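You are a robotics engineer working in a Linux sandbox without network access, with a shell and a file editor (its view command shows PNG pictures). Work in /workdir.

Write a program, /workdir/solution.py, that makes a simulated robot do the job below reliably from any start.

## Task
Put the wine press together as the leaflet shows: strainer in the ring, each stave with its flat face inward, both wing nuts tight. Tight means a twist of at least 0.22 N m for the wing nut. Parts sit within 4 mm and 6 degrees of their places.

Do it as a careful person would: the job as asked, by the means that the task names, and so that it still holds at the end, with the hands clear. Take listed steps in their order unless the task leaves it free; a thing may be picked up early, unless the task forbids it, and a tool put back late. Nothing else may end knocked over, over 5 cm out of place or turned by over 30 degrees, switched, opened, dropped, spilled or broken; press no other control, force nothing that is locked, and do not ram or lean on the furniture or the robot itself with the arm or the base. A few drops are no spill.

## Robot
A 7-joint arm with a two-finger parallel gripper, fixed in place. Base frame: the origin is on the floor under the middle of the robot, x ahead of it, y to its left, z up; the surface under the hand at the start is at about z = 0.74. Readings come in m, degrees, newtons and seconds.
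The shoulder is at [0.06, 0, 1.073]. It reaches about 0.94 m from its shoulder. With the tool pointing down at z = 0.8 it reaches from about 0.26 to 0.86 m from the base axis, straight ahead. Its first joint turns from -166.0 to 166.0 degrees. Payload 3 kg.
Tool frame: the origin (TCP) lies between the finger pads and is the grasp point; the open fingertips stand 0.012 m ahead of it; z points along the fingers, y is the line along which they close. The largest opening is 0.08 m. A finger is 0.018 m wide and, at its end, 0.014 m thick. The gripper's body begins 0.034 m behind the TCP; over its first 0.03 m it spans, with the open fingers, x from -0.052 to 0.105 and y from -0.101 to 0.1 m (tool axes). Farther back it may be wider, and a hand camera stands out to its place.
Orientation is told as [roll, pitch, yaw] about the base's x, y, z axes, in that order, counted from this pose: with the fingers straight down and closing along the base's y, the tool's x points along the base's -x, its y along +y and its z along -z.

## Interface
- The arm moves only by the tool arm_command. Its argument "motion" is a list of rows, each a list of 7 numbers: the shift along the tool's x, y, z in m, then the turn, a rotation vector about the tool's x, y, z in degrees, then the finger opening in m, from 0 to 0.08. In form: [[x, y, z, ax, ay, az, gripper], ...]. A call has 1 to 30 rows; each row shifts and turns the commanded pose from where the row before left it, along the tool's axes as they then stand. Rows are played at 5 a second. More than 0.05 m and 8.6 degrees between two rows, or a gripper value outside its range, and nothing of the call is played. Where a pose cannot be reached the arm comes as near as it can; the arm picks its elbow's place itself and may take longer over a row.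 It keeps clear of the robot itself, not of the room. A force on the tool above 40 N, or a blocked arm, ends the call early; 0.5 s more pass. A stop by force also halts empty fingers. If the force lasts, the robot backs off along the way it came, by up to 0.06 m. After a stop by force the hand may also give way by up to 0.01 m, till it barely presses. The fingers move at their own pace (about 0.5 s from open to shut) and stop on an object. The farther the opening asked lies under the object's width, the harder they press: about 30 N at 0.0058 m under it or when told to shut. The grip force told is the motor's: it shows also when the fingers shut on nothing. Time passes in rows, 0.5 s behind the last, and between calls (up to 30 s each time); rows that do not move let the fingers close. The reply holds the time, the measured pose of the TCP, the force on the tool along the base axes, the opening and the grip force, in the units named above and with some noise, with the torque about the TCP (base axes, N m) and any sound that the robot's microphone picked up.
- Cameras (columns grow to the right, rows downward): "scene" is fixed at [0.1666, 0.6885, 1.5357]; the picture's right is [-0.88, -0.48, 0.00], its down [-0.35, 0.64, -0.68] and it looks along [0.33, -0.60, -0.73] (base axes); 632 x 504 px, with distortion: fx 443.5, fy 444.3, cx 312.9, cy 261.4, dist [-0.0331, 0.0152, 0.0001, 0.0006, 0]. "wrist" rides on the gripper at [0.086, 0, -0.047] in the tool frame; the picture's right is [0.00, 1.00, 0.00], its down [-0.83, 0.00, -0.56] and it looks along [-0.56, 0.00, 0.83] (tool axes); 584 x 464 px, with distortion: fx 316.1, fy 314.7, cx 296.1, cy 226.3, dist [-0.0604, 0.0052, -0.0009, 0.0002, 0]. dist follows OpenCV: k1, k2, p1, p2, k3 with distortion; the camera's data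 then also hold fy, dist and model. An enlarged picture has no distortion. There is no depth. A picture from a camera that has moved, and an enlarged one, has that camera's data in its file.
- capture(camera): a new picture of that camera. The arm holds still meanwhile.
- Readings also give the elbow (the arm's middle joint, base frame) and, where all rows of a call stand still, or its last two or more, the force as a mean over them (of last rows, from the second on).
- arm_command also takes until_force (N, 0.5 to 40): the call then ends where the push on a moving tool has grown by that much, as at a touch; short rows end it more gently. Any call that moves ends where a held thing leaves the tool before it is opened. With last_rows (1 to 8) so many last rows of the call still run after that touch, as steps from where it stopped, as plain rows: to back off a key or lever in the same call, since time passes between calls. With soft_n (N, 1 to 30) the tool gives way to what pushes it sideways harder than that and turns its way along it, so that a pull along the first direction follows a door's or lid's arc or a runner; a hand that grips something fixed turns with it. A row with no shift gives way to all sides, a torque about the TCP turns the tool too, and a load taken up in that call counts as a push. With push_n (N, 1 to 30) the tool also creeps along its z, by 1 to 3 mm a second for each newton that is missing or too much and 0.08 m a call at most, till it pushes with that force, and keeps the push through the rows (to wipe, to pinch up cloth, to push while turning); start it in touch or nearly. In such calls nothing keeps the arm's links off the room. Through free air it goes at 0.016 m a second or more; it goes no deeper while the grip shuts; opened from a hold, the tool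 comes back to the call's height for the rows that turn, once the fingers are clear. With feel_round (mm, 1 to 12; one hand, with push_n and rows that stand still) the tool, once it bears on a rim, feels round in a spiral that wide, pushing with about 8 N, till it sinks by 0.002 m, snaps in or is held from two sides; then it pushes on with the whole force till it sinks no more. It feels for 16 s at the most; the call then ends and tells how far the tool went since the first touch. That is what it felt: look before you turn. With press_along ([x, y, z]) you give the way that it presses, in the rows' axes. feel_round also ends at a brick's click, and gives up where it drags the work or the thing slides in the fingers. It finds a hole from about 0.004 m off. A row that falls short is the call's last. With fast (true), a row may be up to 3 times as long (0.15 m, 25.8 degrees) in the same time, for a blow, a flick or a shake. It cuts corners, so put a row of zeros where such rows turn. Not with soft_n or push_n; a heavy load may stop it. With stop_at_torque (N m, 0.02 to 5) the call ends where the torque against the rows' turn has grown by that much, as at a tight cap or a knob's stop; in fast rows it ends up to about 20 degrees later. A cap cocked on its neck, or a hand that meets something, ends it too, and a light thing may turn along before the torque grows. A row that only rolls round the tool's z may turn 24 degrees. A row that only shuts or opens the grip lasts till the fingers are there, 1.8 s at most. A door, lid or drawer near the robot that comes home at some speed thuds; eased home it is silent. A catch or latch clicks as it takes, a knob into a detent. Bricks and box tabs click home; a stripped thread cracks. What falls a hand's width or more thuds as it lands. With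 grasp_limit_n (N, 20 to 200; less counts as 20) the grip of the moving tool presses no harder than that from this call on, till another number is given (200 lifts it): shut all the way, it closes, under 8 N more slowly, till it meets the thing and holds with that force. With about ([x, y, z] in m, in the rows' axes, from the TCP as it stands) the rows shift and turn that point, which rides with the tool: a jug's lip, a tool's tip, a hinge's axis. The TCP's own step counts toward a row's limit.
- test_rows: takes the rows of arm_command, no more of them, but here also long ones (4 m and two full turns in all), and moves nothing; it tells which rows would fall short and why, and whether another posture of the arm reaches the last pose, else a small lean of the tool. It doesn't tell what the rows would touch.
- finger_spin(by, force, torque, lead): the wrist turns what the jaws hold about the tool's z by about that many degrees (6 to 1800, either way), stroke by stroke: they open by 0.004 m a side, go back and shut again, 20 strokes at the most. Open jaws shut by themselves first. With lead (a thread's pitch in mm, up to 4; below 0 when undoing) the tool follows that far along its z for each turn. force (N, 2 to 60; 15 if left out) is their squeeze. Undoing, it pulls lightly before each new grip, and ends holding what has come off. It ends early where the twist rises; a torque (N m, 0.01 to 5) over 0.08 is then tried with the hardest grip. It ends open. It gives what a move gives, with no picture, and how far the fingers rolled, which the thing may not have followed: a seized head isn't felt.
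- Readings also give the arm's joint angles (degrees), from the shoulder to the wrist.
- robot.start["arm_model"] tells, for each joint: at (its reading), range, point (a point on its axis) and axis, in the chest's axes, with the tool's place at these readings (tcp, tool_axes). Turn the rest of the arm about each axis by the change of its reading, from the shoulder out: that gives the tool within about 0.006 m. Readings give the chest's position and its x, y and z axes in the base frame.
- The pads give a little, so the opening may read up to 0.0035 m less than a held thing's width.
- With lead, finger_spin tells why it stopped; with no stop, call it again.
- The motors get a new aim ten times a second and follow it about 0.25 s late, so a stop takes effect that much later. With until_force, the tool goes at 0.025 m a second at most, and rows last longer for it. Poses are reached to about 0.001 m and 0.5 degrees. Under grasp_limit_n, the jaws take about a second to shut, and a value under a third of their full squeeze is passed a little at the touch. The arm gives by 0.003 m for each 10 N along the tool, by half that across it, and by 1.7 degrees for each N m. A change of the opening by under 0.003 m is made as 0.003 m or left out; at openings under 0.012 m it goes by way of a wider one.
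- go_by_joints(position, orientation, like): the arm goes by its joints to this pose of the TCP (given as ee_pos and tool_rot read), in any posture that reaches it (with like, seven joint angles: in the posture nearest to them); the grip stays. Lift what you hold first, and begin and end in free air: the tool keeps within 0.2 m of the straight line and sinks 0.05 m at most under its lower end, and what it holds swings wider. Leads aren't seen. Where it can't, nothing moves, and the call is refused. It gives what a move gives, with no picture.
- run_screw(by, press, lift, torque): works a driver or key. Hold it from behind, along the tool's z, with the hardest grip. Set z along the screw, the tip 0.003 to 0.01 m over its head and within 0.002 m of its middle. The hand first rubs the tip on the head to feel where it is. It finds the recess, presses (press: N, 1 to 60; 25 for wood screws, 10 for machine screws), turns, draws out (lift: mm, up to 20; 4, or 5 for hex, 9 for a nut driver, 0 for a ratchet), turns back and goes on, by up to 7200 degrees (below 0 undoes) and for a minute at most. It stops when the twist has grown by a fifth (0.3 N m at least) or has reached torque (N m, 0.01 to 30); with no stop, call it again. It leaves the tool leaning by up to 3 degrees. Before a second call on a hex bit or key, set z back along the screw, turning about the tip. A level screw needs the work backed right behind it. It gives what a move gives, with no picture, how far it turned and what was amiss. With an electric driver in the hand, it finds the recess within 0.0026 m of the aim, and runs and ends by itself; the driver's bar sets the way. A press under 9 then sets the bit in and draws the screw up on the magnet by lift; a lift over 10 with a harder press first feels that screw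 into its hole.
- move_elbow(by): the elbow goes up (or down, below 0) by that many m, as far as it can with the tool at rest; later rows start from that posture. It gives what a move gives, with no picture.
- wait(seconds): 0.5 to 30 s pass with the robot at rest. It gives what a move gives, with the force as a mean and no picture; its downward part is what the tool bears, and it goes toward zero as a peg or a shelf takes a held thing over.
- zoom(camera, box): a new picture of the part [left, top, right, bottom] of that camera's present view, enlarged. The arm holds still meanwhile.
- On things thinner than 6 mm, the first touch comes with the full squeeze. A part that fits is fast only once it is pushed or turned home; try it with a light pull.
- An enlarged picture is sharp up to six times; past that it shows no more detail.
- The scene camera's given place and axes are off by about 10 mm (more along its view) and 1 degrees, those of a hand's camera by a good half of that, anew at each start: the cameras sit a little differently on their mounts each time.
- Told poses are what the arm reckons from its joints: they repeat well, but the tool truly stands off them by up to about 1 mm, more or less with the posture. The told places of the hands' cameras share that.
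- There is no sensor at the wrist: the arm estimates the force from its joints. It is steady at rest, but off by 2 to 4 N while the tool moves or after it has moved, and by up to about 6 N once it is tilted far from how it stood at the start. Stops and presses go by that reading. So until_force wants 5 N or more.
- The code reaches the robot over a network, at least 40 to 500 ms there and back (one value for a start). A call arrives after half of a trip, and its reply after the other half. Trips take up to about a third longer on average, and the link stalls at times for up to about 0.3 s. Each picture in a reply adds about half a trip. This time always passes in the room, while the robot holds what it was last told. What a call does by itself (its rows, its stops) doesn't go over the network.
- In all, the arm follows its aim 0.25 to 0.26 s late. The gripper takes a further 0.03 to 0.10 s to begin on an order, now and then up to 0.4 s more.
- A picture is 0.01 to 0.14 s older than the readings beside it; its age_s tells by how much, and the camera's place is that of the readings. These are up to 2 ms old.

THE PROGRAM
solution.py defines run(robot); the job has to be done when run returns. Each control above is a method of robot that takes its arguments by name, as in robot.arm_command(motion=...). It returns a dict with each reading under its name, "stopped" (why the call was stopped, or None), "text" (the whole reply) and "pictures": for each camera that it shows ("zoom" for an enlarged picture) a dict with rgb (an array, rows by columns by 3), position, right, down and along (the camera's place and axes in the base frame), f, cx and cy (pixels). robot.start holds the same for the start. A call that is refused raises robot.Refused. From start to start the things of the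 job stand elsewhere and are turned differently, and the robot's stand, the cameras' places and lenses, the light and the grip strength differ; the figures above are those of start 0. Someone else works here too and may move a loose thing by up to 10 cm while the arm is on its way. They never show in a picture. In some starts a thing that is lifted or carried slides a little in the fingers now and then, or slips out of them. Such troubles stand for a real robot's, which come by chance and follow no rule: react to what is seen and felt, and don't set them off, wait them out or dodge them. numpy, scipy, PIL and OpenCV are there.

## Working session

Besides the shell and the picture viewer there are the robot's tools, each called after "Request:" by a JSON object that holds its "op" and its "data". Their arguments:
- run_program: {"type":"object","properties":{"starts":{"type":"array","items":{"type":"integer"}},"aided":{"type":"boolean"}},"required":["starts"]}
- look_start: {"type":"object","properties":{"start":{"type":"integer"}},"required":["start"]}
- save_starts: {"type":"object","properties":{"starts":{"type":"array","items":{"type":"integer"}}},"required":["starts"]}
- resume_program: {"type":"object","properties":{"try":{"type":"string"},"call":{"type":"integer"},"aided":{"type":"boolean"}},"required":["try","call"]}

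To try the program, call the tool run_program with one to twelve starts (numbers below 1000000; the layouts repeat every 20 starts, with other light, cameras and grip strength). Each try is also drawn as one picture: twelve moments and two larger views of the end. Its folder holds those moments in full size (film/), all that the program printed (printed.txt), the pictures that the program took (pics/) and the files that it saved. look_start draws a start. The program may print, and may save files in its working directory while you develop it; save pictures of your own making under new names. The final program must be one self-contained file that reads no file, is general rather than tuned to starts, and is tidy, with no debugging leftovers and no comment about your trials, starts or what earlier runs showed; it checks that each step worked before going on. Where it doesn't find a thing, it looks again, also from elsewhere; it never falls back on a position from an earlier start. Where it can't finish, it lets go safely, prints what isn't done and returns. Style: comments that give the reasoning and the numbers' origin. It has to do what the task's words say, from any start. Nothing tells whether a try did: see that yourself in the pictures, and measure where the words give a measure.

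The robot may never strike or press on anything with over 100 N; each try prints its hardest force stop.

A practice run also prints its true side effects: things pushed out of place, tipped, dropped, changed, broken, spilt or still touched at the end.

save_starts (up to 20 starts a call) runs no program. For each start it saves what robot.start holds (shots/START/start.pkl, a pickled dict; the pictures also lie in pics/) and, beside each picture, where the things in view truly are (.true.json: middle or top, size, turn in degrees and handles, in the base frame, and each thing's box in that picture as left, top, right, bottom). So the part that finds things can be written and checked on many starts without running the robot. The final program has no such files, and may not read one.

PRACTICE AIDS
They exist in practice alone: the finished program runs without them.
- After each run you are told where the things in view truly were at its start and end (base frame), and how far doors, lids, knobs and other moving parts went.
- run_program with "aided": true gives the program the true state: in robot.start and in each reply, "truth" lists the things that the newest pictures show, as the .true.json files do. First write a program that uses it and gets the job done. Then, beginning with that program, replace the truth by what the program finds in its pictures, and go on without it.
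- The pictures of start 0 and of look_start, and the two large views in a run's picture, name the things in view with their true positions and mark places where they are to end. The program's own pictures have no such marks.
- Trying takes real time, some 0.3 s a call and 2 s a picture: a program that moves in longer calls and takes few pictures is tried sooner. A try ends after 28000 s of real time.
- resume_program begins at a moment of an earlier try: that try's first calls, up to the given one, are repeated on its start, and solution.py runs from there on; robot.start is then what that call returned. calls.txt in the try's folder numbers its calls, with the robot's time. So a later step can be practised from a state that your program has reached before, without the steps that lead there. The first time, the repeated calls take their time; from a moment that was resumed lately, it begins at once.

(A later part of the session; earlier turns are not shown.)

```bash
cd /workdir; cat src/f_strays.py src/g_nuts.py
```

```text
# --------------------------------------------------------------------- fallen staves

BAR_TURN = 5   # degrees between the directions in which bars are sought


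def bar_scores(picture, points, known):
    """For each direction in the picture, how much it looks like the middle of a stave at each point:
    a long straight edge 5 to 13 mm off on either side.  A stave has the rack's colour, so that only
    its edges tell it, and those of the known body do not count."""
    plain = np.ones(picture.size[::-1], np.float32)
    if known:
        edges = Edges(picture, known)
        for pixel, along in zip(edges.pixels, edges.along):
            cv2.line(plain, *np.rint([pixel - 4 * along, pixel + 4 * along]).astype(int), 0, 3)
    pixels = picture.project(points)
    scale, half = 0.001 / picture.pixel_size(points.mean(0)), 260   # the cells are millimetres
    square = np.stack(np.meshgrid(*[np.arange(-half, half + 1)] * 2), -1)
    scores = []
    for angle in range(0, 180, BAR_TURN):
        axes = turn(z=angle)[:2, :2]
        grid = (picture.size / 2 + scale * square @ axes.T).astype(np.float32)
        colours = cv2.blur(picture.sample(grid), (7, 1))
        edge = contrast(np.roll(colours, 1, 0) - np.roll(colours, -1, 0))
        edge = edge / (edge + 3 * FAINTEST_EDGE) * cv2.remap(plain, grid, None, cv2.INTER_LINEAR)
        lines = cv2.blur(cv2.dilate(edge, np.ones((3, 1))), (95, 1))
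        sides = cv2.dilate(np.maximum(lines - cv2.blur(lines, (1, 21)), 0), np.ones((9, 1)))
        bars = np.sqrt(np.roll(sides, 9, 0) * np.roll(sides, -9, 0))
        column, row = np.rint((pixels - picture.size / 2) @ axes / scale + half).clip(0, 2 * half).astype(int).T
        scores.append(bars[row, column])
    return np.array(scores).T


def bar_poses(pictures, points, leans, floor, known, count):
    """Poses, about their middles, of the staves that several pictures agree on best, among the
    points and leans, outside the known body and no lower than the floor."""
    points = points[distance(points, known) > 0.002]
    scores = [bar_scores(picture, points, known) for picture in pictures]
    best = np.argsort(-sum(score.max(1) for score in scores))[:6000]
    points = points[best]
    ways = np.array([turn(z=yaw) @ turn(y=lean) for lean in leans
                     for yaw in np.arange(0, 360, 5 / np.sin(np.radians(max(lean, 0.5))))])
    total = 0
    for picture, score in zip(pictures, scores):
        slopes = np.stack([picture.project(points + 0.001 * d) - picture.project(points) for d in np.eye(3)], -1)
        du, dv = (slopes @ ways[:, :3, 2].T).transpose(1, 0, 2)
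        index = np.rint(np.degrees(np.arctan2(dv, du)) / BAR_TURN).astype(int) % score.shape[1]
        total = total + np.take_along_axis(score[best], index, 1)
    total[points[:, 2:] - STAVE_LENGTH / 2 * ways[:, 2, 2] < floor - 0.004] = 0
    poses = []
    for _ in range(count):
        i, k = np.unravel_index(total.argmax(), total.shape)
        poses.append(shift(*points[i]) @ ways[k])
        axis = ways[k, :3, 2]
        near = (norm(np.cross(points - points[i], axis)) < 0.012) & (norm(points - points[i]) < 0.04)
        total[np.ix_(near, np.abs(ways[:, :3, 2] @ axis) > 0.94)] = 0
    return poses


class Retriever(Handler):
    """A stave that slips may come to lie anyhow, on the rack or against it, so it is sought in space."""

    def stave_fit(self, stave, poses, spread, pictures):
        """The best (agreement, pose) of a stave near any of some poses; spread is in its own axes."""
        others, trials = bodies(other for other in self.known(stave) if not other.lost), [(0.0, poses[0])]
        for pose in poses:
            share, pose = self.fitted(stave, pose, spread, *pictures, frame=pose @ shift(*stave.middle))
            points = apply(pose, stave.points)
            shown = sum(np.mean(picture.inside(picture.project(points))) > 0.6 for picture in pictures)
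            # Its axis is 6.5 mm under its faces.  The ends may be in a hole, of which the models know nothing,
            # and another stave that it leans on gives way by up to 10 mm at the top.
            axis = apply(pose, stave.middle + np.outer(np.linspace(-0.03, 0.03, 13), UP))
            gaps = distance(axis, others) + 0.15 * np.maximum(axis[:, 2] - self.table - 0.035, 0)
            if shown > 1 and points[:, 2].min() > self.table - 0.004 and gaps.min() > 0.003:
                trials.append((share, pose))
        return max(trials, key=by_merit)

    def scan(self, stave, centre):
        """Likely poses of a stave within 0.14 m of a point of the table, from four pictures."""
        span = np.arange(-0.14, 0.141, 0.004)
        known = bodies(other for other in self.known(stave) if not other.lost)
        floor = centre + np.stack(np.meshgrid(span, span, [0.0]), -1).reshape(-1, 3)
        pictures = []
        for yaw, pitch in ((0, 34), (-75, 5), (45, 0), (165, 5)):
            self.look_at(centre, bearing(centre - SHOULDER) + yaw, pitch)
            pictures.append(self.arm.picture(centre + 1.3 * (floor - centre)))
        # It can be high up only where it has the press to lean on.
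        points = np.vstack([floor + UP * z for z in np.arange(0.006, 0.125, 0.004)])
        points = points[(points[:, 2] < self.table + 0.075) | (norm((points - self.pan.centre())[:, :2]) < 0.1)]
        bars = bar_poses(pictures, points, range(90, 0, -6), self.table, known, 20)
        # One that has landed on its end shows little of its length, so those have a list of their own.
        on_rack = distance(floor + 0.01 * UP, self.rack.body()) < 0
        upright = floor + np.outer(STAVE_LENGTH / 2 + RACK_TOP * on_rack, UP)
        bars += bar_poses(pictures, upright, [0], self.table, known, 6)
        tries = [[bar @ turn(z=roll) @ shift(*-stave.middle) for roll in range(0, 180, 45)] for bar in bars]
        holes = [self.rack.pose @ hole for hole in RACK_HOLES] + [self.ring.pose @ slot for slot in SLOTS]
        tries += [[hole] for hole in holes if norm((at(hole) - centre)[:2]) < 0.15]
        found = [self.stave_fit(stave, poses, [0.003, 0.003, 0.008, 3, 3, 12], pictures) for poses in tries]
        return [pose for share, pose in sorted(found, key=lambda trial: -trial[0])[:2] if share > 0.52]

    def identify(self, part, pose):
        """A stave is seen from three sides, which tells its faces apart."""
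        if part.shapes is not STAVE:
            return super().identify(part, pose)
        part.pose, pictures = pose, []
        across = bearing(pose[:3, 2]) + 90 if 30 < lean_of(pose) < 150 else yaw_of(pose)
        for yaw, pitch in ((across, -5), (across + 90, 20), (across + 180, -5)):
            self.look_at(part.centre(), yaw, pitch)
            pictures.append(self.picture_of(part, 0.014))
        for spread in ([0.002, 0.002, 0.003, 3, 3, 6], [0.001, 0.001, 0.001, 1, 1, 2]):
            share, pose = self.stave_fit(part, [pose, pose @ turn(z=180)], spread, pictures)
        if share < 0.6:   # models laid on the rack or on plank joints reach 0.55
            return False
        part.pose, part.lost = pose @ OTHER_END_UP if lean_of(pose) > 90 else pose, False
        return True

    def sight(self, part):
        """One picture can tell that a stray stave is still there, but cannot improve on the three that found it."""
        if part.shapes is not STAVE or part.carrier:
            return super().sight(part)
        return self.fitted(part, part.pose, [0.0007] * 3 + [0.7] * 3, self.picture_of(part))[0] > SURE

    def find(self, part):
        if part.shapes is not STAVE:
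            return super().find(part)
        if part.carrier:
            super().find(part.carrier)
        fell = part.pose
        if not part.lost and self.identify(part, fell):
            return
        part.carrier, part.lost, scanned = None, True, []
        for centre in (at(fell), at(self.rack.pose), at(self.pan.pose)):
            centre = np.r_[centre[:2], self.table]
            if all(norm(centre - other) > 0.04 for other in scanned):
                if any(self.identify(part, pose) for pose in self.scan(part, centre)):
                    return
                scanned.append(centre)
        part.pose = fell
        super().find(part)


# ------------------------------------------------------------------------ wing nuts

THREAD_PITCH = 0.00125   # an 8 mm thread
TIGHT = 0.4              # N m; 0.22 is asked, and the arm's estimate may be off by 0.1
WEDGE_FORCE = 20         # N, the softest grip there is; behind the wings it makes 0.5 to 0.6 N m


def crank_pose(hub, angle, yaw, side, wrist):
    """The pose in which one finger of the open hand bears on the wing that points along angle.

    hub is the point of the stud's axis at the fingertip's height.  The hand keeps its yaw, and the
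    wrist stays where it is, a level offset from the axis, so that only the finger circles."""
    half = np.array([0.00875, 0.00675, 0])   # of the fingertip's section
    along, ahead = heading(angle - yaw), heading(angle - yaw - 90)
    # The fingertip's leading corner pushes 17 mm from the axis.  It changes over to the next
    # corner a little before the wing is parallel to the side between them.
    corner = half * np.tanh(3 * heading(angle - yaw - 100))
    middle = (0.017 - corner @ along) * along - (WING_HALF + half @ np.abs(ahead)) * ahead
    tip = hub + apply(turn(z=yaw), middle)
    back = hub + wrist + UP * (WRIST + FINGERTIP) - tip
    lean = np.degrees(np.cross(UP, back / norm(back)))
    return shift(*tip) @ turn(*lean) @ hand_down([0, 0, 0], yaw) @ shift(0, -side * (0.04 + half[1]), -FINGERTIP)


class NutFitter(Retriever):
    """The crossbar's handle leaves the hand a third of a turn at most.  So a nut is started on its
    stud in the fingers, run down with one fingertip, and tightened in the fingers again."""

    def fitted(self, part, pose, spread, *pictures, frame=None):
        """However a lying or held nut has rocked about its axis, it is noted as level.  The fingers have
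        to take it and leave it level, or the lower one would meet the table."""
        trial, held = functools.partial(super().fitted, part, frame=frame), part is self.held
        if part not in self.nuts or not held and lean_of(pose) < 45:
            return trial(pose, spread, *pictures)
        rocks = (0, NUT_ROCK, -NUT_ROCK) if held or lean_of(pose) < 105 else (0,)
        share, found = max((trial(pose @ turn(z=rock), spread, *pictures) for rock in rocks), key=by_merit)
        rock = yaw_of(inv(pose) @ found) if held else np.degrees(np.arctan(found[2, 0] / found[2, 1]))
        return share, found @ turn(z=-rock)

    def identify(self, part, pose):
        found = super().identify(part, pose)
        if found and part in self.nuts:
            part.carrier = next((stud for stud in self.studs if norm(at(stud.pose) - at(part.pose)) < 0.015), None)
        return found

    def sight_press(self):
        """Turning a nut can shift the whole press.  Its crossbar shows best, and has under 1 mm of play."""
        share, pose = self.fitted(self.crossbar, self.crossbar.pose, np.multiply(NEAR, [2, 2, 0.5, 1, 1, 1]),
                                  self.picture_of(self.crossbar))
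        if share > SURE:
            self.put(self.pan, pose @ inv(self.crossbar.pose) @ self.pan.pose)
        return share > SURE

    def sight(self, part):
        """A stud has too few edges to be found alone, and the nut in the hand may hide it."""
        if part not in self.studs:
            return super().sight(part)
        if not self.sight_press():
            return False
        self.measure(part, [0.001, 0.001, 0, 0, 0, 0])
        return True

    def bring(self, seat):
        way = super().bring(seat)
        if seat.carrier in self.studs and apply(self.grasp, WING_MIDDLE * UP)[2] > FINGERTIP + 0.001:
            raise Stuck("the wing nut has slid to the very ends of the pads")
        return way

    def lay_out(self, nut):
        """Move a nut to a free spot before the crossbar goes on, whose handle would keep the forearm
        from reaching behind the press.  If the nut cannot be got at yet, that is left for later."""
        if self.held is None:
            self.find(nut)
        try:
            self.set_down(nut)
        except Stuck:
            if self.held:
                raise

    def start_nut(self, nut, stud):
        seat = Seat(stud, turns(shift(z=-0.003), 15), 0.003, twist=50)
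        nut.attempts += 1
        self.install(nut, seat, lambda height: height < 0.0025 and self.thread_takes(seat.twist))
        self.let_go(0.012)
        nut.carrier = stud

    def thread_takes(self, twist):
        """Turn the held nut with a light push; True if it then withstands a light pull."""
        pushed, axis = shift(z=-0.0008) @ self.arm.aim, at(self.arm.pose @ self.grasp)
        turned = [swung(pushed, axis, -angle) for angle in np.linspace(0, twist, 11)[1:]]
        if not self.arm.play(turned):
            raise Trouble("the wing nut would not turn")
        self.arm.rest()
        height = self.arm.pose[2, 3]
        self.arm.play(line(self.arm.aim, shift(z=0.005) @ self.arm.aim, 0.001), until_force=5)
        self.arm.rest()
        if self.arm.pose[2, 3] - height > 0.0025:
            self.arm.go(raised(self.arm.aim, height + 0.008))
            self.arm.go(raised(pushed, height + 0.008))
            return False
        self.arm.go(raised(self.arm.aim, height))
        return True

    def see_nut(self, nut, stud, yaw):
        """Measure a nut on its stud, with the wings near yaw; returns the gap under it."""
        self.arm.opening = 0.08
        for side, pitch in ((None, 15), (70, 5), (-70, 5)):
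            self.look_at(at(stud.pose), side and side + bearing(at(stud.pose) - SHOULDER), pitch)
            if not self.sight_press():
                self.find(self.pan)
                continue
            top = self.crossbar.pose[2, 3] + BAR_TOP
            nut.pose = level([*at(stud.pose)[:2], nut.pose[2, 3]], yaw)
            picture = self.picture_of(nut, 0.015)
            guesses = [shift(z=lift) @ nut.pose @ turn(z=more)
                       for more in (0, -30, 30, 60, -60, 90) for lift in (0, (top - nut.pose[2, 3]) / 2)]
            share, pose = max((self.fitted(nut, guess, [0.001] * 3 + [0, 0, 12], picture) for guess in guesses),
                              key=by_merit)
            if share > 0.6:   # with one wing right and the other wrong, a fit reaches 0.55
                nut.pose, stud.pose = pose, shift(*(at(pose) - at(stud.pose))[:2]) @ stud.pose
                return pose[2, 3] - top
        nut.carrier, nut.lost = None, True
        raise Trouble("the wing nut is not on its stud")

    def crank(self, nut, angle):
        """Push a wing round by an angle; False if it met resistance before that."""
        def pose(turned, setting):
            hub = at(nut.pose) + UP * (0.0155 - THREAD_PITCH * max(turned, 0) / 360)
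            return crank_pose(hub, yaw_of(nut.pose) - turned, *setting)

        outward = bearing(nut.centre() - self.pan.centre())
        # The last turn is the lowest, where the handle is most in the way.  The finger may have to
        # leave anywhere on it.
        options = [(100 * norm(wrist), 0.08, [[pose(angle - back, setting)] for back in range(360, 0, -45)], setting)
                   for yaw in range(0, 360, 15) for side in (1, -1)
                   for wrist in [apply(turn(z=outward), [out, across, 0]) for out in (0.03, 0.06, 0, -0.04, -0.08)
                                 for across in (0, 0.06, -0.06, 0.12, -0.12)]
                   for setting in [(outward + yaw, side, wrist)]]
        _, self.arm.opening, _, setting = self.choose(options, nut, nut.carrier, self.pan)
        start = pose(-35, setting)   # well behind the wing
        self.travel(shift(z=0.02) @ start)
        if self.arm.feel(start):
            raise Trouble("the finger did not get in behind the wing")
        turned = np.arange(-20, angle + 20, 20)
        poses = [pose(t, setting) for t in turned]
        done = self.arm.play(poses, until_force=9)
        self.arm.go(raised(self.arm.aim, self.arm.aim[2, 3] + 0.02))
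        reached = turned[np.argmin([norm((at(p) - at(self.arm.pose))[:2]) for p in poses])]
        return done, yaw_of(nut.pose) - reached

    def tighten(self, nut):
        """Shut the fingers aslant behind the wings, which drives them on by up to 20 degrees; returns
        the torque that took.  The arm is at rest meanwhile, when its reading is at its best."""
        options = []
        for half, lean, way, behind, lift in itertools.product((0, 180), range(0, 48, 8), range(0, 360, 30), (32, 39),
                                                               (0, 0.004, 0.008)):
            # From 32 degrees behind, the fingers' edges meet the wings just inside their tips.  A
            # leaning finger is broader.  The other choices are for where the handle is in the way.
            hand = turn(*lean * heading(way)) @ hand_down([0, 0, 0], yaw_of(nut.pose) + half - 90 + behind + 0.4 * lean)
            tool = shift(*at(nut.pose) + (0.016 + lift) * UP) @ hand @ shift(z=-0.004)
            approach = raised(tool @ shift(z=-0.03), tool[2, 3] + 0.03)
            uneven = 100 * hand[2, 1] ** 2   # where one finger stands higher, it may pass over its wing
            options.append((0.2 * lean + uneven + 2 * (behind - 32) + 2000 * lift, 0.054, [[approach, tool, approach]]))
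        _, opening, ((approach, tool, _),) = self.choose(options, nut)
        self.arm.opening = opening
        self.travel(approach)
        if self.descend(tool):
            self.arm.play(line(self.arm.aim, approach, 0.01))
            raise Trouble("the fingers did not get round the wing nut")
        torques = []
        for width, limit in ((opening, 200), (0.0, WEDGE_FORCE), (opening, 200)):
            self.arm.grip(width, limit)
            self.arm.rest()
            torques.append(self.arm.reply["ft_torque"][2])
        self.arm.play(line(self.arm.aim, approach, 0.015))   # the wings may have pushed the hand aside
        return torques[1] - (torques[0] + torques[2]) / 2

    def fit_nut(self, stud):
        nut = self.held or min((nut for nut in self.nuts if nut.carrier in (None, stud)),
                               key=lambda nut: (nut.carrier is None, not nut.lost, nut.attempts))
        if self.held is None and nut.carrier is None:
            self.find(nut)
        if nut.carrier is None:
            self.start_nut(nut, stud)
        elif nut.carrier is not stud:
            raise Trouble("the wing nut is on the other stud")
        yaw, loose = yaw_of(nut.pose), True
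        for _ in range(16):
            gap = self.see_nut(nut, stud, yaw)
            # The gap is seen to a millimetre or so; for the rest, what the finger has felt counts.
            if loose or gap > 0.003:
                loose, yaw = self.crank(nut, 360 * np.clip(gap / THREAD_PITCH + 1, 2, 4))
            else:
                torque = self.tighten(nut)
                if torque > TIGHT:
                    return
                loose, yaw = torque < 0.08, yaw_of(nut.pose) - 15
        raise Trouble("the wing nut does not get tight")
```

```bash
cd /workdir; cat src/a_geometry.py
```

```text
"""Assemble the wine press as its leaflet shows.

Order of the leaflet: ring into the pan, strainer into the ring, twice six staves,
hoop, crossbar, two wing nuts.

Every part is found by its colour and outline in a picture laid flat on the table, and
then measured by fitting a model of its edges to an enlarged wrist picture.  The same
fit tells how a part hangs in the fingers and whether it sits in its place afterwards.

Lengths are in metres and angles in degrees.  Poses are 4 x 4 matrices.  The sizes of the
parts were measured in enlarged pictures, those of the hand come from the robot's data.
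"""
import contextlib
import copy
import functools
import heapq
import itertools

import cv2
import numpy as np
from scipy.optimize import least_squares
from scipy.spatial.transform import Rotation

# ---------------------------------------------------------------------------- poses

UP = np.array([0.0, 0.0, 1.0])


def by_merit(trial):
    """The key by which (merit, pose) pairs are compared."""
    return trial[0]


def shift(x=0.0, y=0.0, z=0.0):
    T = np.eye(4)
    T[:3, 3] = x, y, z
    return T


def turn(x=0.0, y=0.0, z=0.0):
    """Rotation by a rotation vector."""
    T = np.eye(4)
    T[:3, :3] = cv2.Rodrigues(np.radians([x, y, z]))[0]
    return T


def step(d):
    """Six numbers, a shift and a rotation vector, as a pose."""
    return shift(*d[:3]) @ turn(*d[3:6])


def as_step(T):
    return np.r_[T[:3, 3], Rotation.from_matrix(T[:3, :3]).as_rotvec(degrees=True)]


def inv(T):
    return np.linalg.inv(T)


def apply(T, points):
    return np.asarray(points) @ T[:3, :3].T + T[:3, 3]


def at(T):
    return T[:3, 3].copy()


def norm(v):
    return np.linalg.norm(v, axis=-1)


def bearing(v):
    return np.degrees(np.arctan2(v[1], v[0]))


def heading(angle):
    """The level unit vector of a bearing."""
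    a = np.radians(angle)
    return np.array([np.cos(a), np.sin(a), 0 * a]).T


def yaw_of(T):
    return bearing(T[:3, 0])


def lean_of(T):
    return np.degrees(np.arccos(np.clip(T[2, 2], -1, 1)))


def wrap(angle, period=360.0):
    return (angle + period / 2) % period - period / 2


def level(position, yaw=0.0):
    return shift(*position) @ turn(z=yaw)


def swung(T, point, angle):
    """A pose turned about the vertical through a point."""
    return level(point, angle) @ shift(*-point) @ T


def hand_down(position, yaw, pitch=0.0):
    """Tool pose with the fingers down.  The camera is on the side opposite to yaw; a
    positive pitch lifts it, and at 34 degrees it looks straight down."""
    return level(position, yaw) @ turn(y=pitch) @ turn(y=180)


# --------------------------------------------------------------------------- shapes

SKIN = 0.0002   # solids shrink by this in sight tests, so that they do not hide their own edges


def steps(a, b, spacing):
    return np.linspace(a, b, 2 + int(np.max(np.abs(b - a)) / spacing))


def line_points(a, b, spacing, wanted=0):
    """Points along a line, with its direction.  To have as many as wanted they may be four times as close."""
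    n = max(2, int(norm(b - a) / spacing), min(wanted, int(4 * norm(b - a) / spacing)))
    share = (np.arange(n) + 1) / (n + 1)
    return np.c_[a + np.outer(share, b - a), np.tile((b - a) / norm(b - a), (n, 1))]


class Shape:
    """A profile drawn out along z.  edges says which of its edges show in pictures
    ("all", "top" or None); a shape that is not solid hides nothing."""

    def __init__(self, z0, z1, pose, edges, solid):
        self.z0, self.z1, self.edges, self.solid = z0, z1, edges, solid
        self.pose = np.eye(4) if pose is None else pose

    def heights(self):
        return {"all": (self.z0, self.z1), "top": (self.z1,)}[self.edges]

    def between_ends(self, P, D):
        """The stretch of each ray P + t D, 0 < t < 1, between the shape's two ends."""
        ends = (np.array([[self.z0 + SKIN], [self.z1 - SKIN]]) - P[:, 2]) / (D[:, 2] + 1e-12)
        return np.maximum(ends.min(0), 0), np.minimum(ends.max(0), 1)

    def distance(self, P):
        """Signed distance of points; beside corners it errs on the small side."""
        side = self.profile_distance(P[..., :2])
        end = np.maximum(self.z0 - P[..., 2], P[..., 2] - self.z1)
        return np.hypot(np.maximum(side, 0), np.maximum(end, 0)) + np.minimum(np.maximum(side, end), 0)

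    def surface(self, spacing):
        """Points all over the surface, in the axes of the part that the shape belongs to."""
        rim = self.rim(spacing)
        spans = [steps(lo, hi, spacing) for lo, hi in zip(rim.min(0), rim.max(0))]
        face = np.array(list(itertools.product(*spans)))
        face = face[self.profile_distance(face) < -0.001]
        layers = [(rim, z) for z in steps(self.z0, self.z1, spacing)] + [(face, self.z0), (face, self.z1)]
        return apply(self.pose, np.vstack([np.c_[xy, np.full(len(xy), z)] for xy, z in layers]))


class Prism(Shape):
    """Corners run anticlockwise; a solid prism has to be convex.  wanted is the number of points
    for short edges that are to have a say beside the long ones."""

    def __init__(self, corners, z0, z1, pose=None, edges="all", solid=True, wanted=0):
        super().__init__(z0, z1, pose, edges, solid)
        self.corners, self.wanted = np.array(corners, float), wanted
        sides = np.roll(self.corners, -1, 0) - self.corners
        self.normals = sides[:, ::-1] * [1, -1] / norm(sides)[:, None]
        self.offsets = (self.normals * self.corners).sum(1)

    def profile_distance(self, xy):
        return (xy @ self.normals.T - self.offsets).max(-1)

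    def rim(self, spacing):
        return np.vstack([steps(a, b, spacing)[1:] for a, b in zip(self.corners, np.roll(self.corners, -1, 0))])

    def blocks(self, P, D):
        first, last = self.between_ends(P, D)
        rate = D[:, :2] @ self.normals.T + 1e-12
        cross = (self.offsets - SKIN - P[:, :2] @ self.normals.T) / rate
        return (np.maximum(first, np.where(rate < 0, cross, 0).max(1))
                < np.minimum(last, np.where(rate > 0, cross, 1).min(1)))

    def outline(self, eye, spacing):
        lines = []
        for a, b in zip(self.corners, np.roll(self.corners, -1, 0)):
            lines += [(np.r_[a, z], np.r_[b, z]) for z in self.heights()]
            if self.edges == "all":
                lines.append((np.r_[a, self.z0], np.r_[a, self.z1]))
        return np.vstack([line_points(a, b, spacing, self.wanted) for a, b in lines])


class Tube(Shape):
    def __init__(self, inner, outer, z0, z1, pose=None, edges="all", solid=True):
        super().__init__(z0, z1, pose, edges, solid)
        self.inner, self.outer = inner, outer

    def profile_distance(self, xy):
        r = norm(xy)
        return np.maximum(r - self.outer, self.inner - r) if self.inner else r - self.outer

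    def rim(self, spacing):
        angles = np.linspace(0, 360, max(8, int(2 * np.pi * self.outer / spacing)), endpoint=False)
        return self.outer * heading(angles)[:, :2]

    def blocks(self, P, D):
        first, last = self.between_ends(P, D)
        speed = (D[:, :2] ** 2).sum(1) + 1e-12
        nearest = np.clip(-(P[:, :2] * D[:, :2]).sum(1) / speed, first, last)
        r_first, r_near, r_last = (norm(P[:, :2] + t[:, None] * D[:, :2]) for t in (first, nearest, last))
        return (first < last) & (r_near < self.outer - SKIN) & (np.maximum(r_first, r_last) > self.inner + SKIN)

    def outline(self, eye, spacing):
        rows = []
        for r, z in itertools.product([r for r in (self.inner, self.outer) if r], self.heights()):
            a = np.linspace(0, 2 * np.pi, max(12, int(2 * np.pi * r / spacing)), endpoint=False)
            rows.append(np.c_[r * np.cos(a), r * np.sin(a), z + 0 * a, -np.sin(a), np.cos(a), 0 * a])
        if self.edges == "all" and norm(eye[:2]) > 1.5 * self.outer:
            for side in (-1, 1):   # the two lines where the sight grazes the mantle
                a = np.arctan2(eye[1], eye[0]) + side * np.arccos(self.outer / norm(eye[:2]))
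                xy = self.outer * np.array([np.cos(a), np.sin(a)])
                rows.append(line_points(np.r_[xy, self.z0], np.r_[xy, self.z1], spacing))
        return np.vstack(rows)


def box(x0, x1, y0, y1, z0, z1, **options):
    return Prism([(x0, y0), (x1, y0), (x1, y1), (x0, y1)], z0, z1, **options)


def place(shapes, pose):
    """A body: a list of (shape, the shape's pose)."""
    return [(shape, pose @ shape.pose) for shape in shapes]


def moved(body, T):
    return [(shape, T @ pose) for shape, pose in body]


def surface(shapes, spacing=0.007):
    """The spacing is under the width of the thinnest things that stand about: studs and handle."""
    return np.vstack([shape.surface(spacing) for shape in shapes if shape.solid])


def hidden(points, eye, body):
    out = np.zeros(len(points), bool)
    for shape, pose in body:
        if shape.solid:
            back = inv(pose)
            P = apply(back, points)
            out |= shape.blocks(P, apply(back, eye) - P)
    return out


def distance(points, body):
    return np.min([shape.distance(apply(inv(pose), points)) for shape, pose in body if shape.solid],
                  axis=0, initial=np.inf)


# ---------------------------------------------------------------------------- parts
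# A part's origin is the middle of its underside, with z up as it sits in the press.

SIDEWAYS = turn(x=90)   # for profiles drawn in x and z

# Pan: x runs through the posts, and the spout is at -y.
PAN_FLOOR, PAN_RIM, POST_X, POST_SHOULDER, STUD_TOP = 0.045, 0.0577, 0.104, 0.172, 0.196
SPOUT = (0.0, -0.095, 0.042)
PAN = [Tube(0.0818, 0.0871, 0.036, PAN_RIM, edges="top"), Tube(0, 0.085, 0.0, PAN_FLOOR, edges=None),
       box(-0.006, 0.006, -0.11, -0.085, 0.025, 0.05, edges=None)]
for half in (turn(), turn(z=180)):
    PAN += [box(0.085, 0.117, -0.0125, 0.0125, 0.036, 0.0485, pose=half, edges="top"),
            Tube(0, 0.007, 0.047, POST_SHOULDER, pose=half @ shift(POST_X)),
            Tube(0, 0.004, POST_SHOULDER - 0.001, STUD_TOP - 0.001, pose=half @ shift(POST_X), edges=None),
            Tube(0, 0.003, POST_SHOULDER, STUD_TOP, pose=half @ shift(POST_X), edges="top")]
    for corner in (half @ turn(z=45), half @ turn(z=135)):   # a foot, and a lug that centres the ring
        PAN += [box(0.06, 0.1, -0.008, 0.008, 0, 0.036, pose=corner, edges=None),
                box(0.0695, 0.076, -0.005, 0.005, 0.04, PAN_RIM, pose=corner, edges=None)]
STUD = [Tube(0, 0.004, -0.009, -0.001), Tube(0, 0.003, -0.002, 0, edges="top")]   # from its tip down

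# Ring: twelve slots, the first on x.  Of bright metal only the top face shows, since the
# sides mirror the table.
RING_IN, RING_OUT, RING_HEIGHT, SLOT_RADIUS, SLOT_FLOOR = 0.0473, 0.068, 0.02, 0.057, 0.004
SLOTS = [turn(z=30 * k) @ shift(SLOT_RADIUS, 0, SLOT_FLOOR) for k in range(12)]
RING = [Tube(RING_IN, RING_OUT, 0, RING_HEIGHT, edges="top")]
RING += [box(-0.00516, 0.00516, -0.01216, 0.01216, 0, RING_HEIGHT - SLOT_FLOOR, pose=slot, edges="top", solid=False)
         for slot in SLOTS]

KNOB_TOP = 0.032
STRAINER = [Tube(0, 0.0463, 0, 0.004, edges="top"), Tube(0, 0.0045, 0.003, 0.019, edges=None),
            Tube(0, 0.009, 0.018, KNOB_TOP, edges="top")]

# Stave: the flat face is at -x; the other face is stepped back alike at both ends.
STAVE_LENGTH, TENON, HOOP_STEP = 0.105, 0.016, 0.089
STAVE = [box(-0.005, 0.005, -0.0119, 0.0119, 0, STAVE_LENGTH, edges=None),
         box(0, 0.008, -0.0119, 0.0119, TENON, HOOP_STEP, edges=None),
         Prism([(-0.005, 0), (0.005, 0), (0.005, TENON), (0.008, TENON), (0.008, HOOP_STEP), (0.005, HOOP_STEP),
                (0.005, STAVE_LENGTH), (-0.005, STAVE_LENGTH)], -0.0119, 0.0119, SIDEWAYS, solid=False, wanted=10)]
OTHER_END_UP = shift(z=STAVE_LENGTH) @ turn(x=180)

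RACK_TOP = 0.0217
RACK_HOLES = [shift(0.052 * (i - 1), 0.056 * (j - 1.5), 0.006) for i in range(3) for j in range(4)]
RACK = [box(-0.072, 0.072, -0.1092, 0.1092, 0, RACK_TOP)]
RACK += [box(-0.0055, 0.0055, -0.0125, 0.0125, 0, RACK_TOP - 0.006, pose=hole, edges="top", solid=False)
         for hole in RACK_HOLES]

# Hoop: its inner edges are chamfered.
HOOP_IN, HOOP_OUT, HOOP_HEIGHT = 0.0635, 0.0684, 0.018
HOOP = [Tube(0.0647, HOOP_OUT, 0, HOOP_HEIGHT), Tube(HOOP_IN, 0.066, 0.002, HOOP_HEIGHT - 0.002, edges=None)]

# Crossbar with its pressing plate, spindle and handle; the bar and the handle run along x.
BAR_BOTTOM, BAR_TOP, HANDLE_HEIGHT = 0.032, 0.046, 0.118
ALONG_HANDLE = shift(z=HANDLE_HEIGHT) @ turn(y=90)
CROSSBAR = [box(-0.118, 0.118, -0.015, 0.015, BAR_BOTTOM, BAR_TOP), Tube(0, 0.049, 0, 0.011, edges="top"),
            Tube(0, 0.012, 0.01, 0.058, edges=None), Tube(0, 0.006, 0.05, 0.11, edges=None),
            Tube(0, 0.01, 0.106, 0.126, edges="top"), Tube(0, 0.004, -0.05, 0.05, pose=ALONG_HANDLE, edges=None),
            Tube(0, 0.007, 0.047, 0.065, pose=ALONG_HANDLE), Tube(0, 0.007, -0.065, -0.047, pose=ALONG_HANDLE)]
CROSSBAR += [Tube(0, 0.0048, 0, BAR_TOP, pose=shift(x), edges="top", solid=False) for x in (-POST_X, POST_X)]

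# Wing nut: the wings lie in x and z.  Their outer edges are parallel, which makes a grip.
HUB_RADIUS, HUB_HEIGHT, WING_REACH, WING_MIDDLE, WING_HALF = 0.0096, 0.012, 0.0228, 0.018, 0.0022
WING = [(0.008, 0.002), (0.0139, 0.004), (0.0229, 0.0142), (0.0227, 0.0216), (0.019, 0.0249), (0.012, 0.0219),
        (0.008, 0.012)]
NUT = [Tube(0.004, HUB_RADIUS, 0, HUB_HEIGHT)]
NUT += [Prism(WING, -WING_HALF, WING_HALF, pose=half @ SIDEWAYS) for half in (turn(), turn(z=180))]

# The leaflet's stands, 0.415 m wide and 0.265 m tall, with x running back from the foot.  The printed
# side leans back by 0.14 m, the blank side by 0.04 m; each gets 15 mm of margin.
STAND_FOOT = [box(0, 0.12, -0.2075, 0.2075, 0, 0.01)]
BEHIND_FOOT = [box(0.12, 1, -1, 1, 0, 0.01)]
STANDS = {printed: [Prism([(-0.015, 0), (0.2, 0), (0.2, 0.28), (setback - 0.015, 0.28)], -0.222, 0.222, pose=SIDEWAYS)]
          for printed, setback in ((True, 0.14), (False, 0.04))}

FINGERTIP = 0.012   # ahead of the TCP


def hand_shapes(opening):
    """The hand in tool axes: fingers, body, the housing at -x, the camera, the wrist."""
    shapes = []
    for half in (turn(), turn(z=180)):
        shapes += [box(-0.009, 0.009, opening / 2, opening / 2 + 0.014, -0.008, FINGERTIP, pose=half),
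                   box(-0.011, 0.011, opening / 2 + 0.006, opening / 2 + 0.028, -0.036, -0.007, pose=half)]
    return shapes + [box(-0.0175, 0.0175, -0.101, 0.101, -0.055, -0.034),
                     box(-0.028, 0.028, -0.101, 0.101, -0.105, -0.055),
                     box(-0.052, -0.02, -0.025, 0.025, -0.1, -0.045),
                     box(0.07, 0.105, -0.02, 0.02, -0.07, -0.034), box(0.02, 0.08, -0.008, 0.008, -0.09, -0.055),
                     Tube(0, 0.05, -0.26, -0.1)]


@functools.cache
def finger_points(opening):
    return surface(hand_shapes(opening)[:4])


@functools.cache
def hand_points(opening):
    shapes = hand_shapes(opening)
    return np.vstack([finger_points(opening), surface(shapes[4:-1]), surface(shapes[-1:], 0.015)])
```

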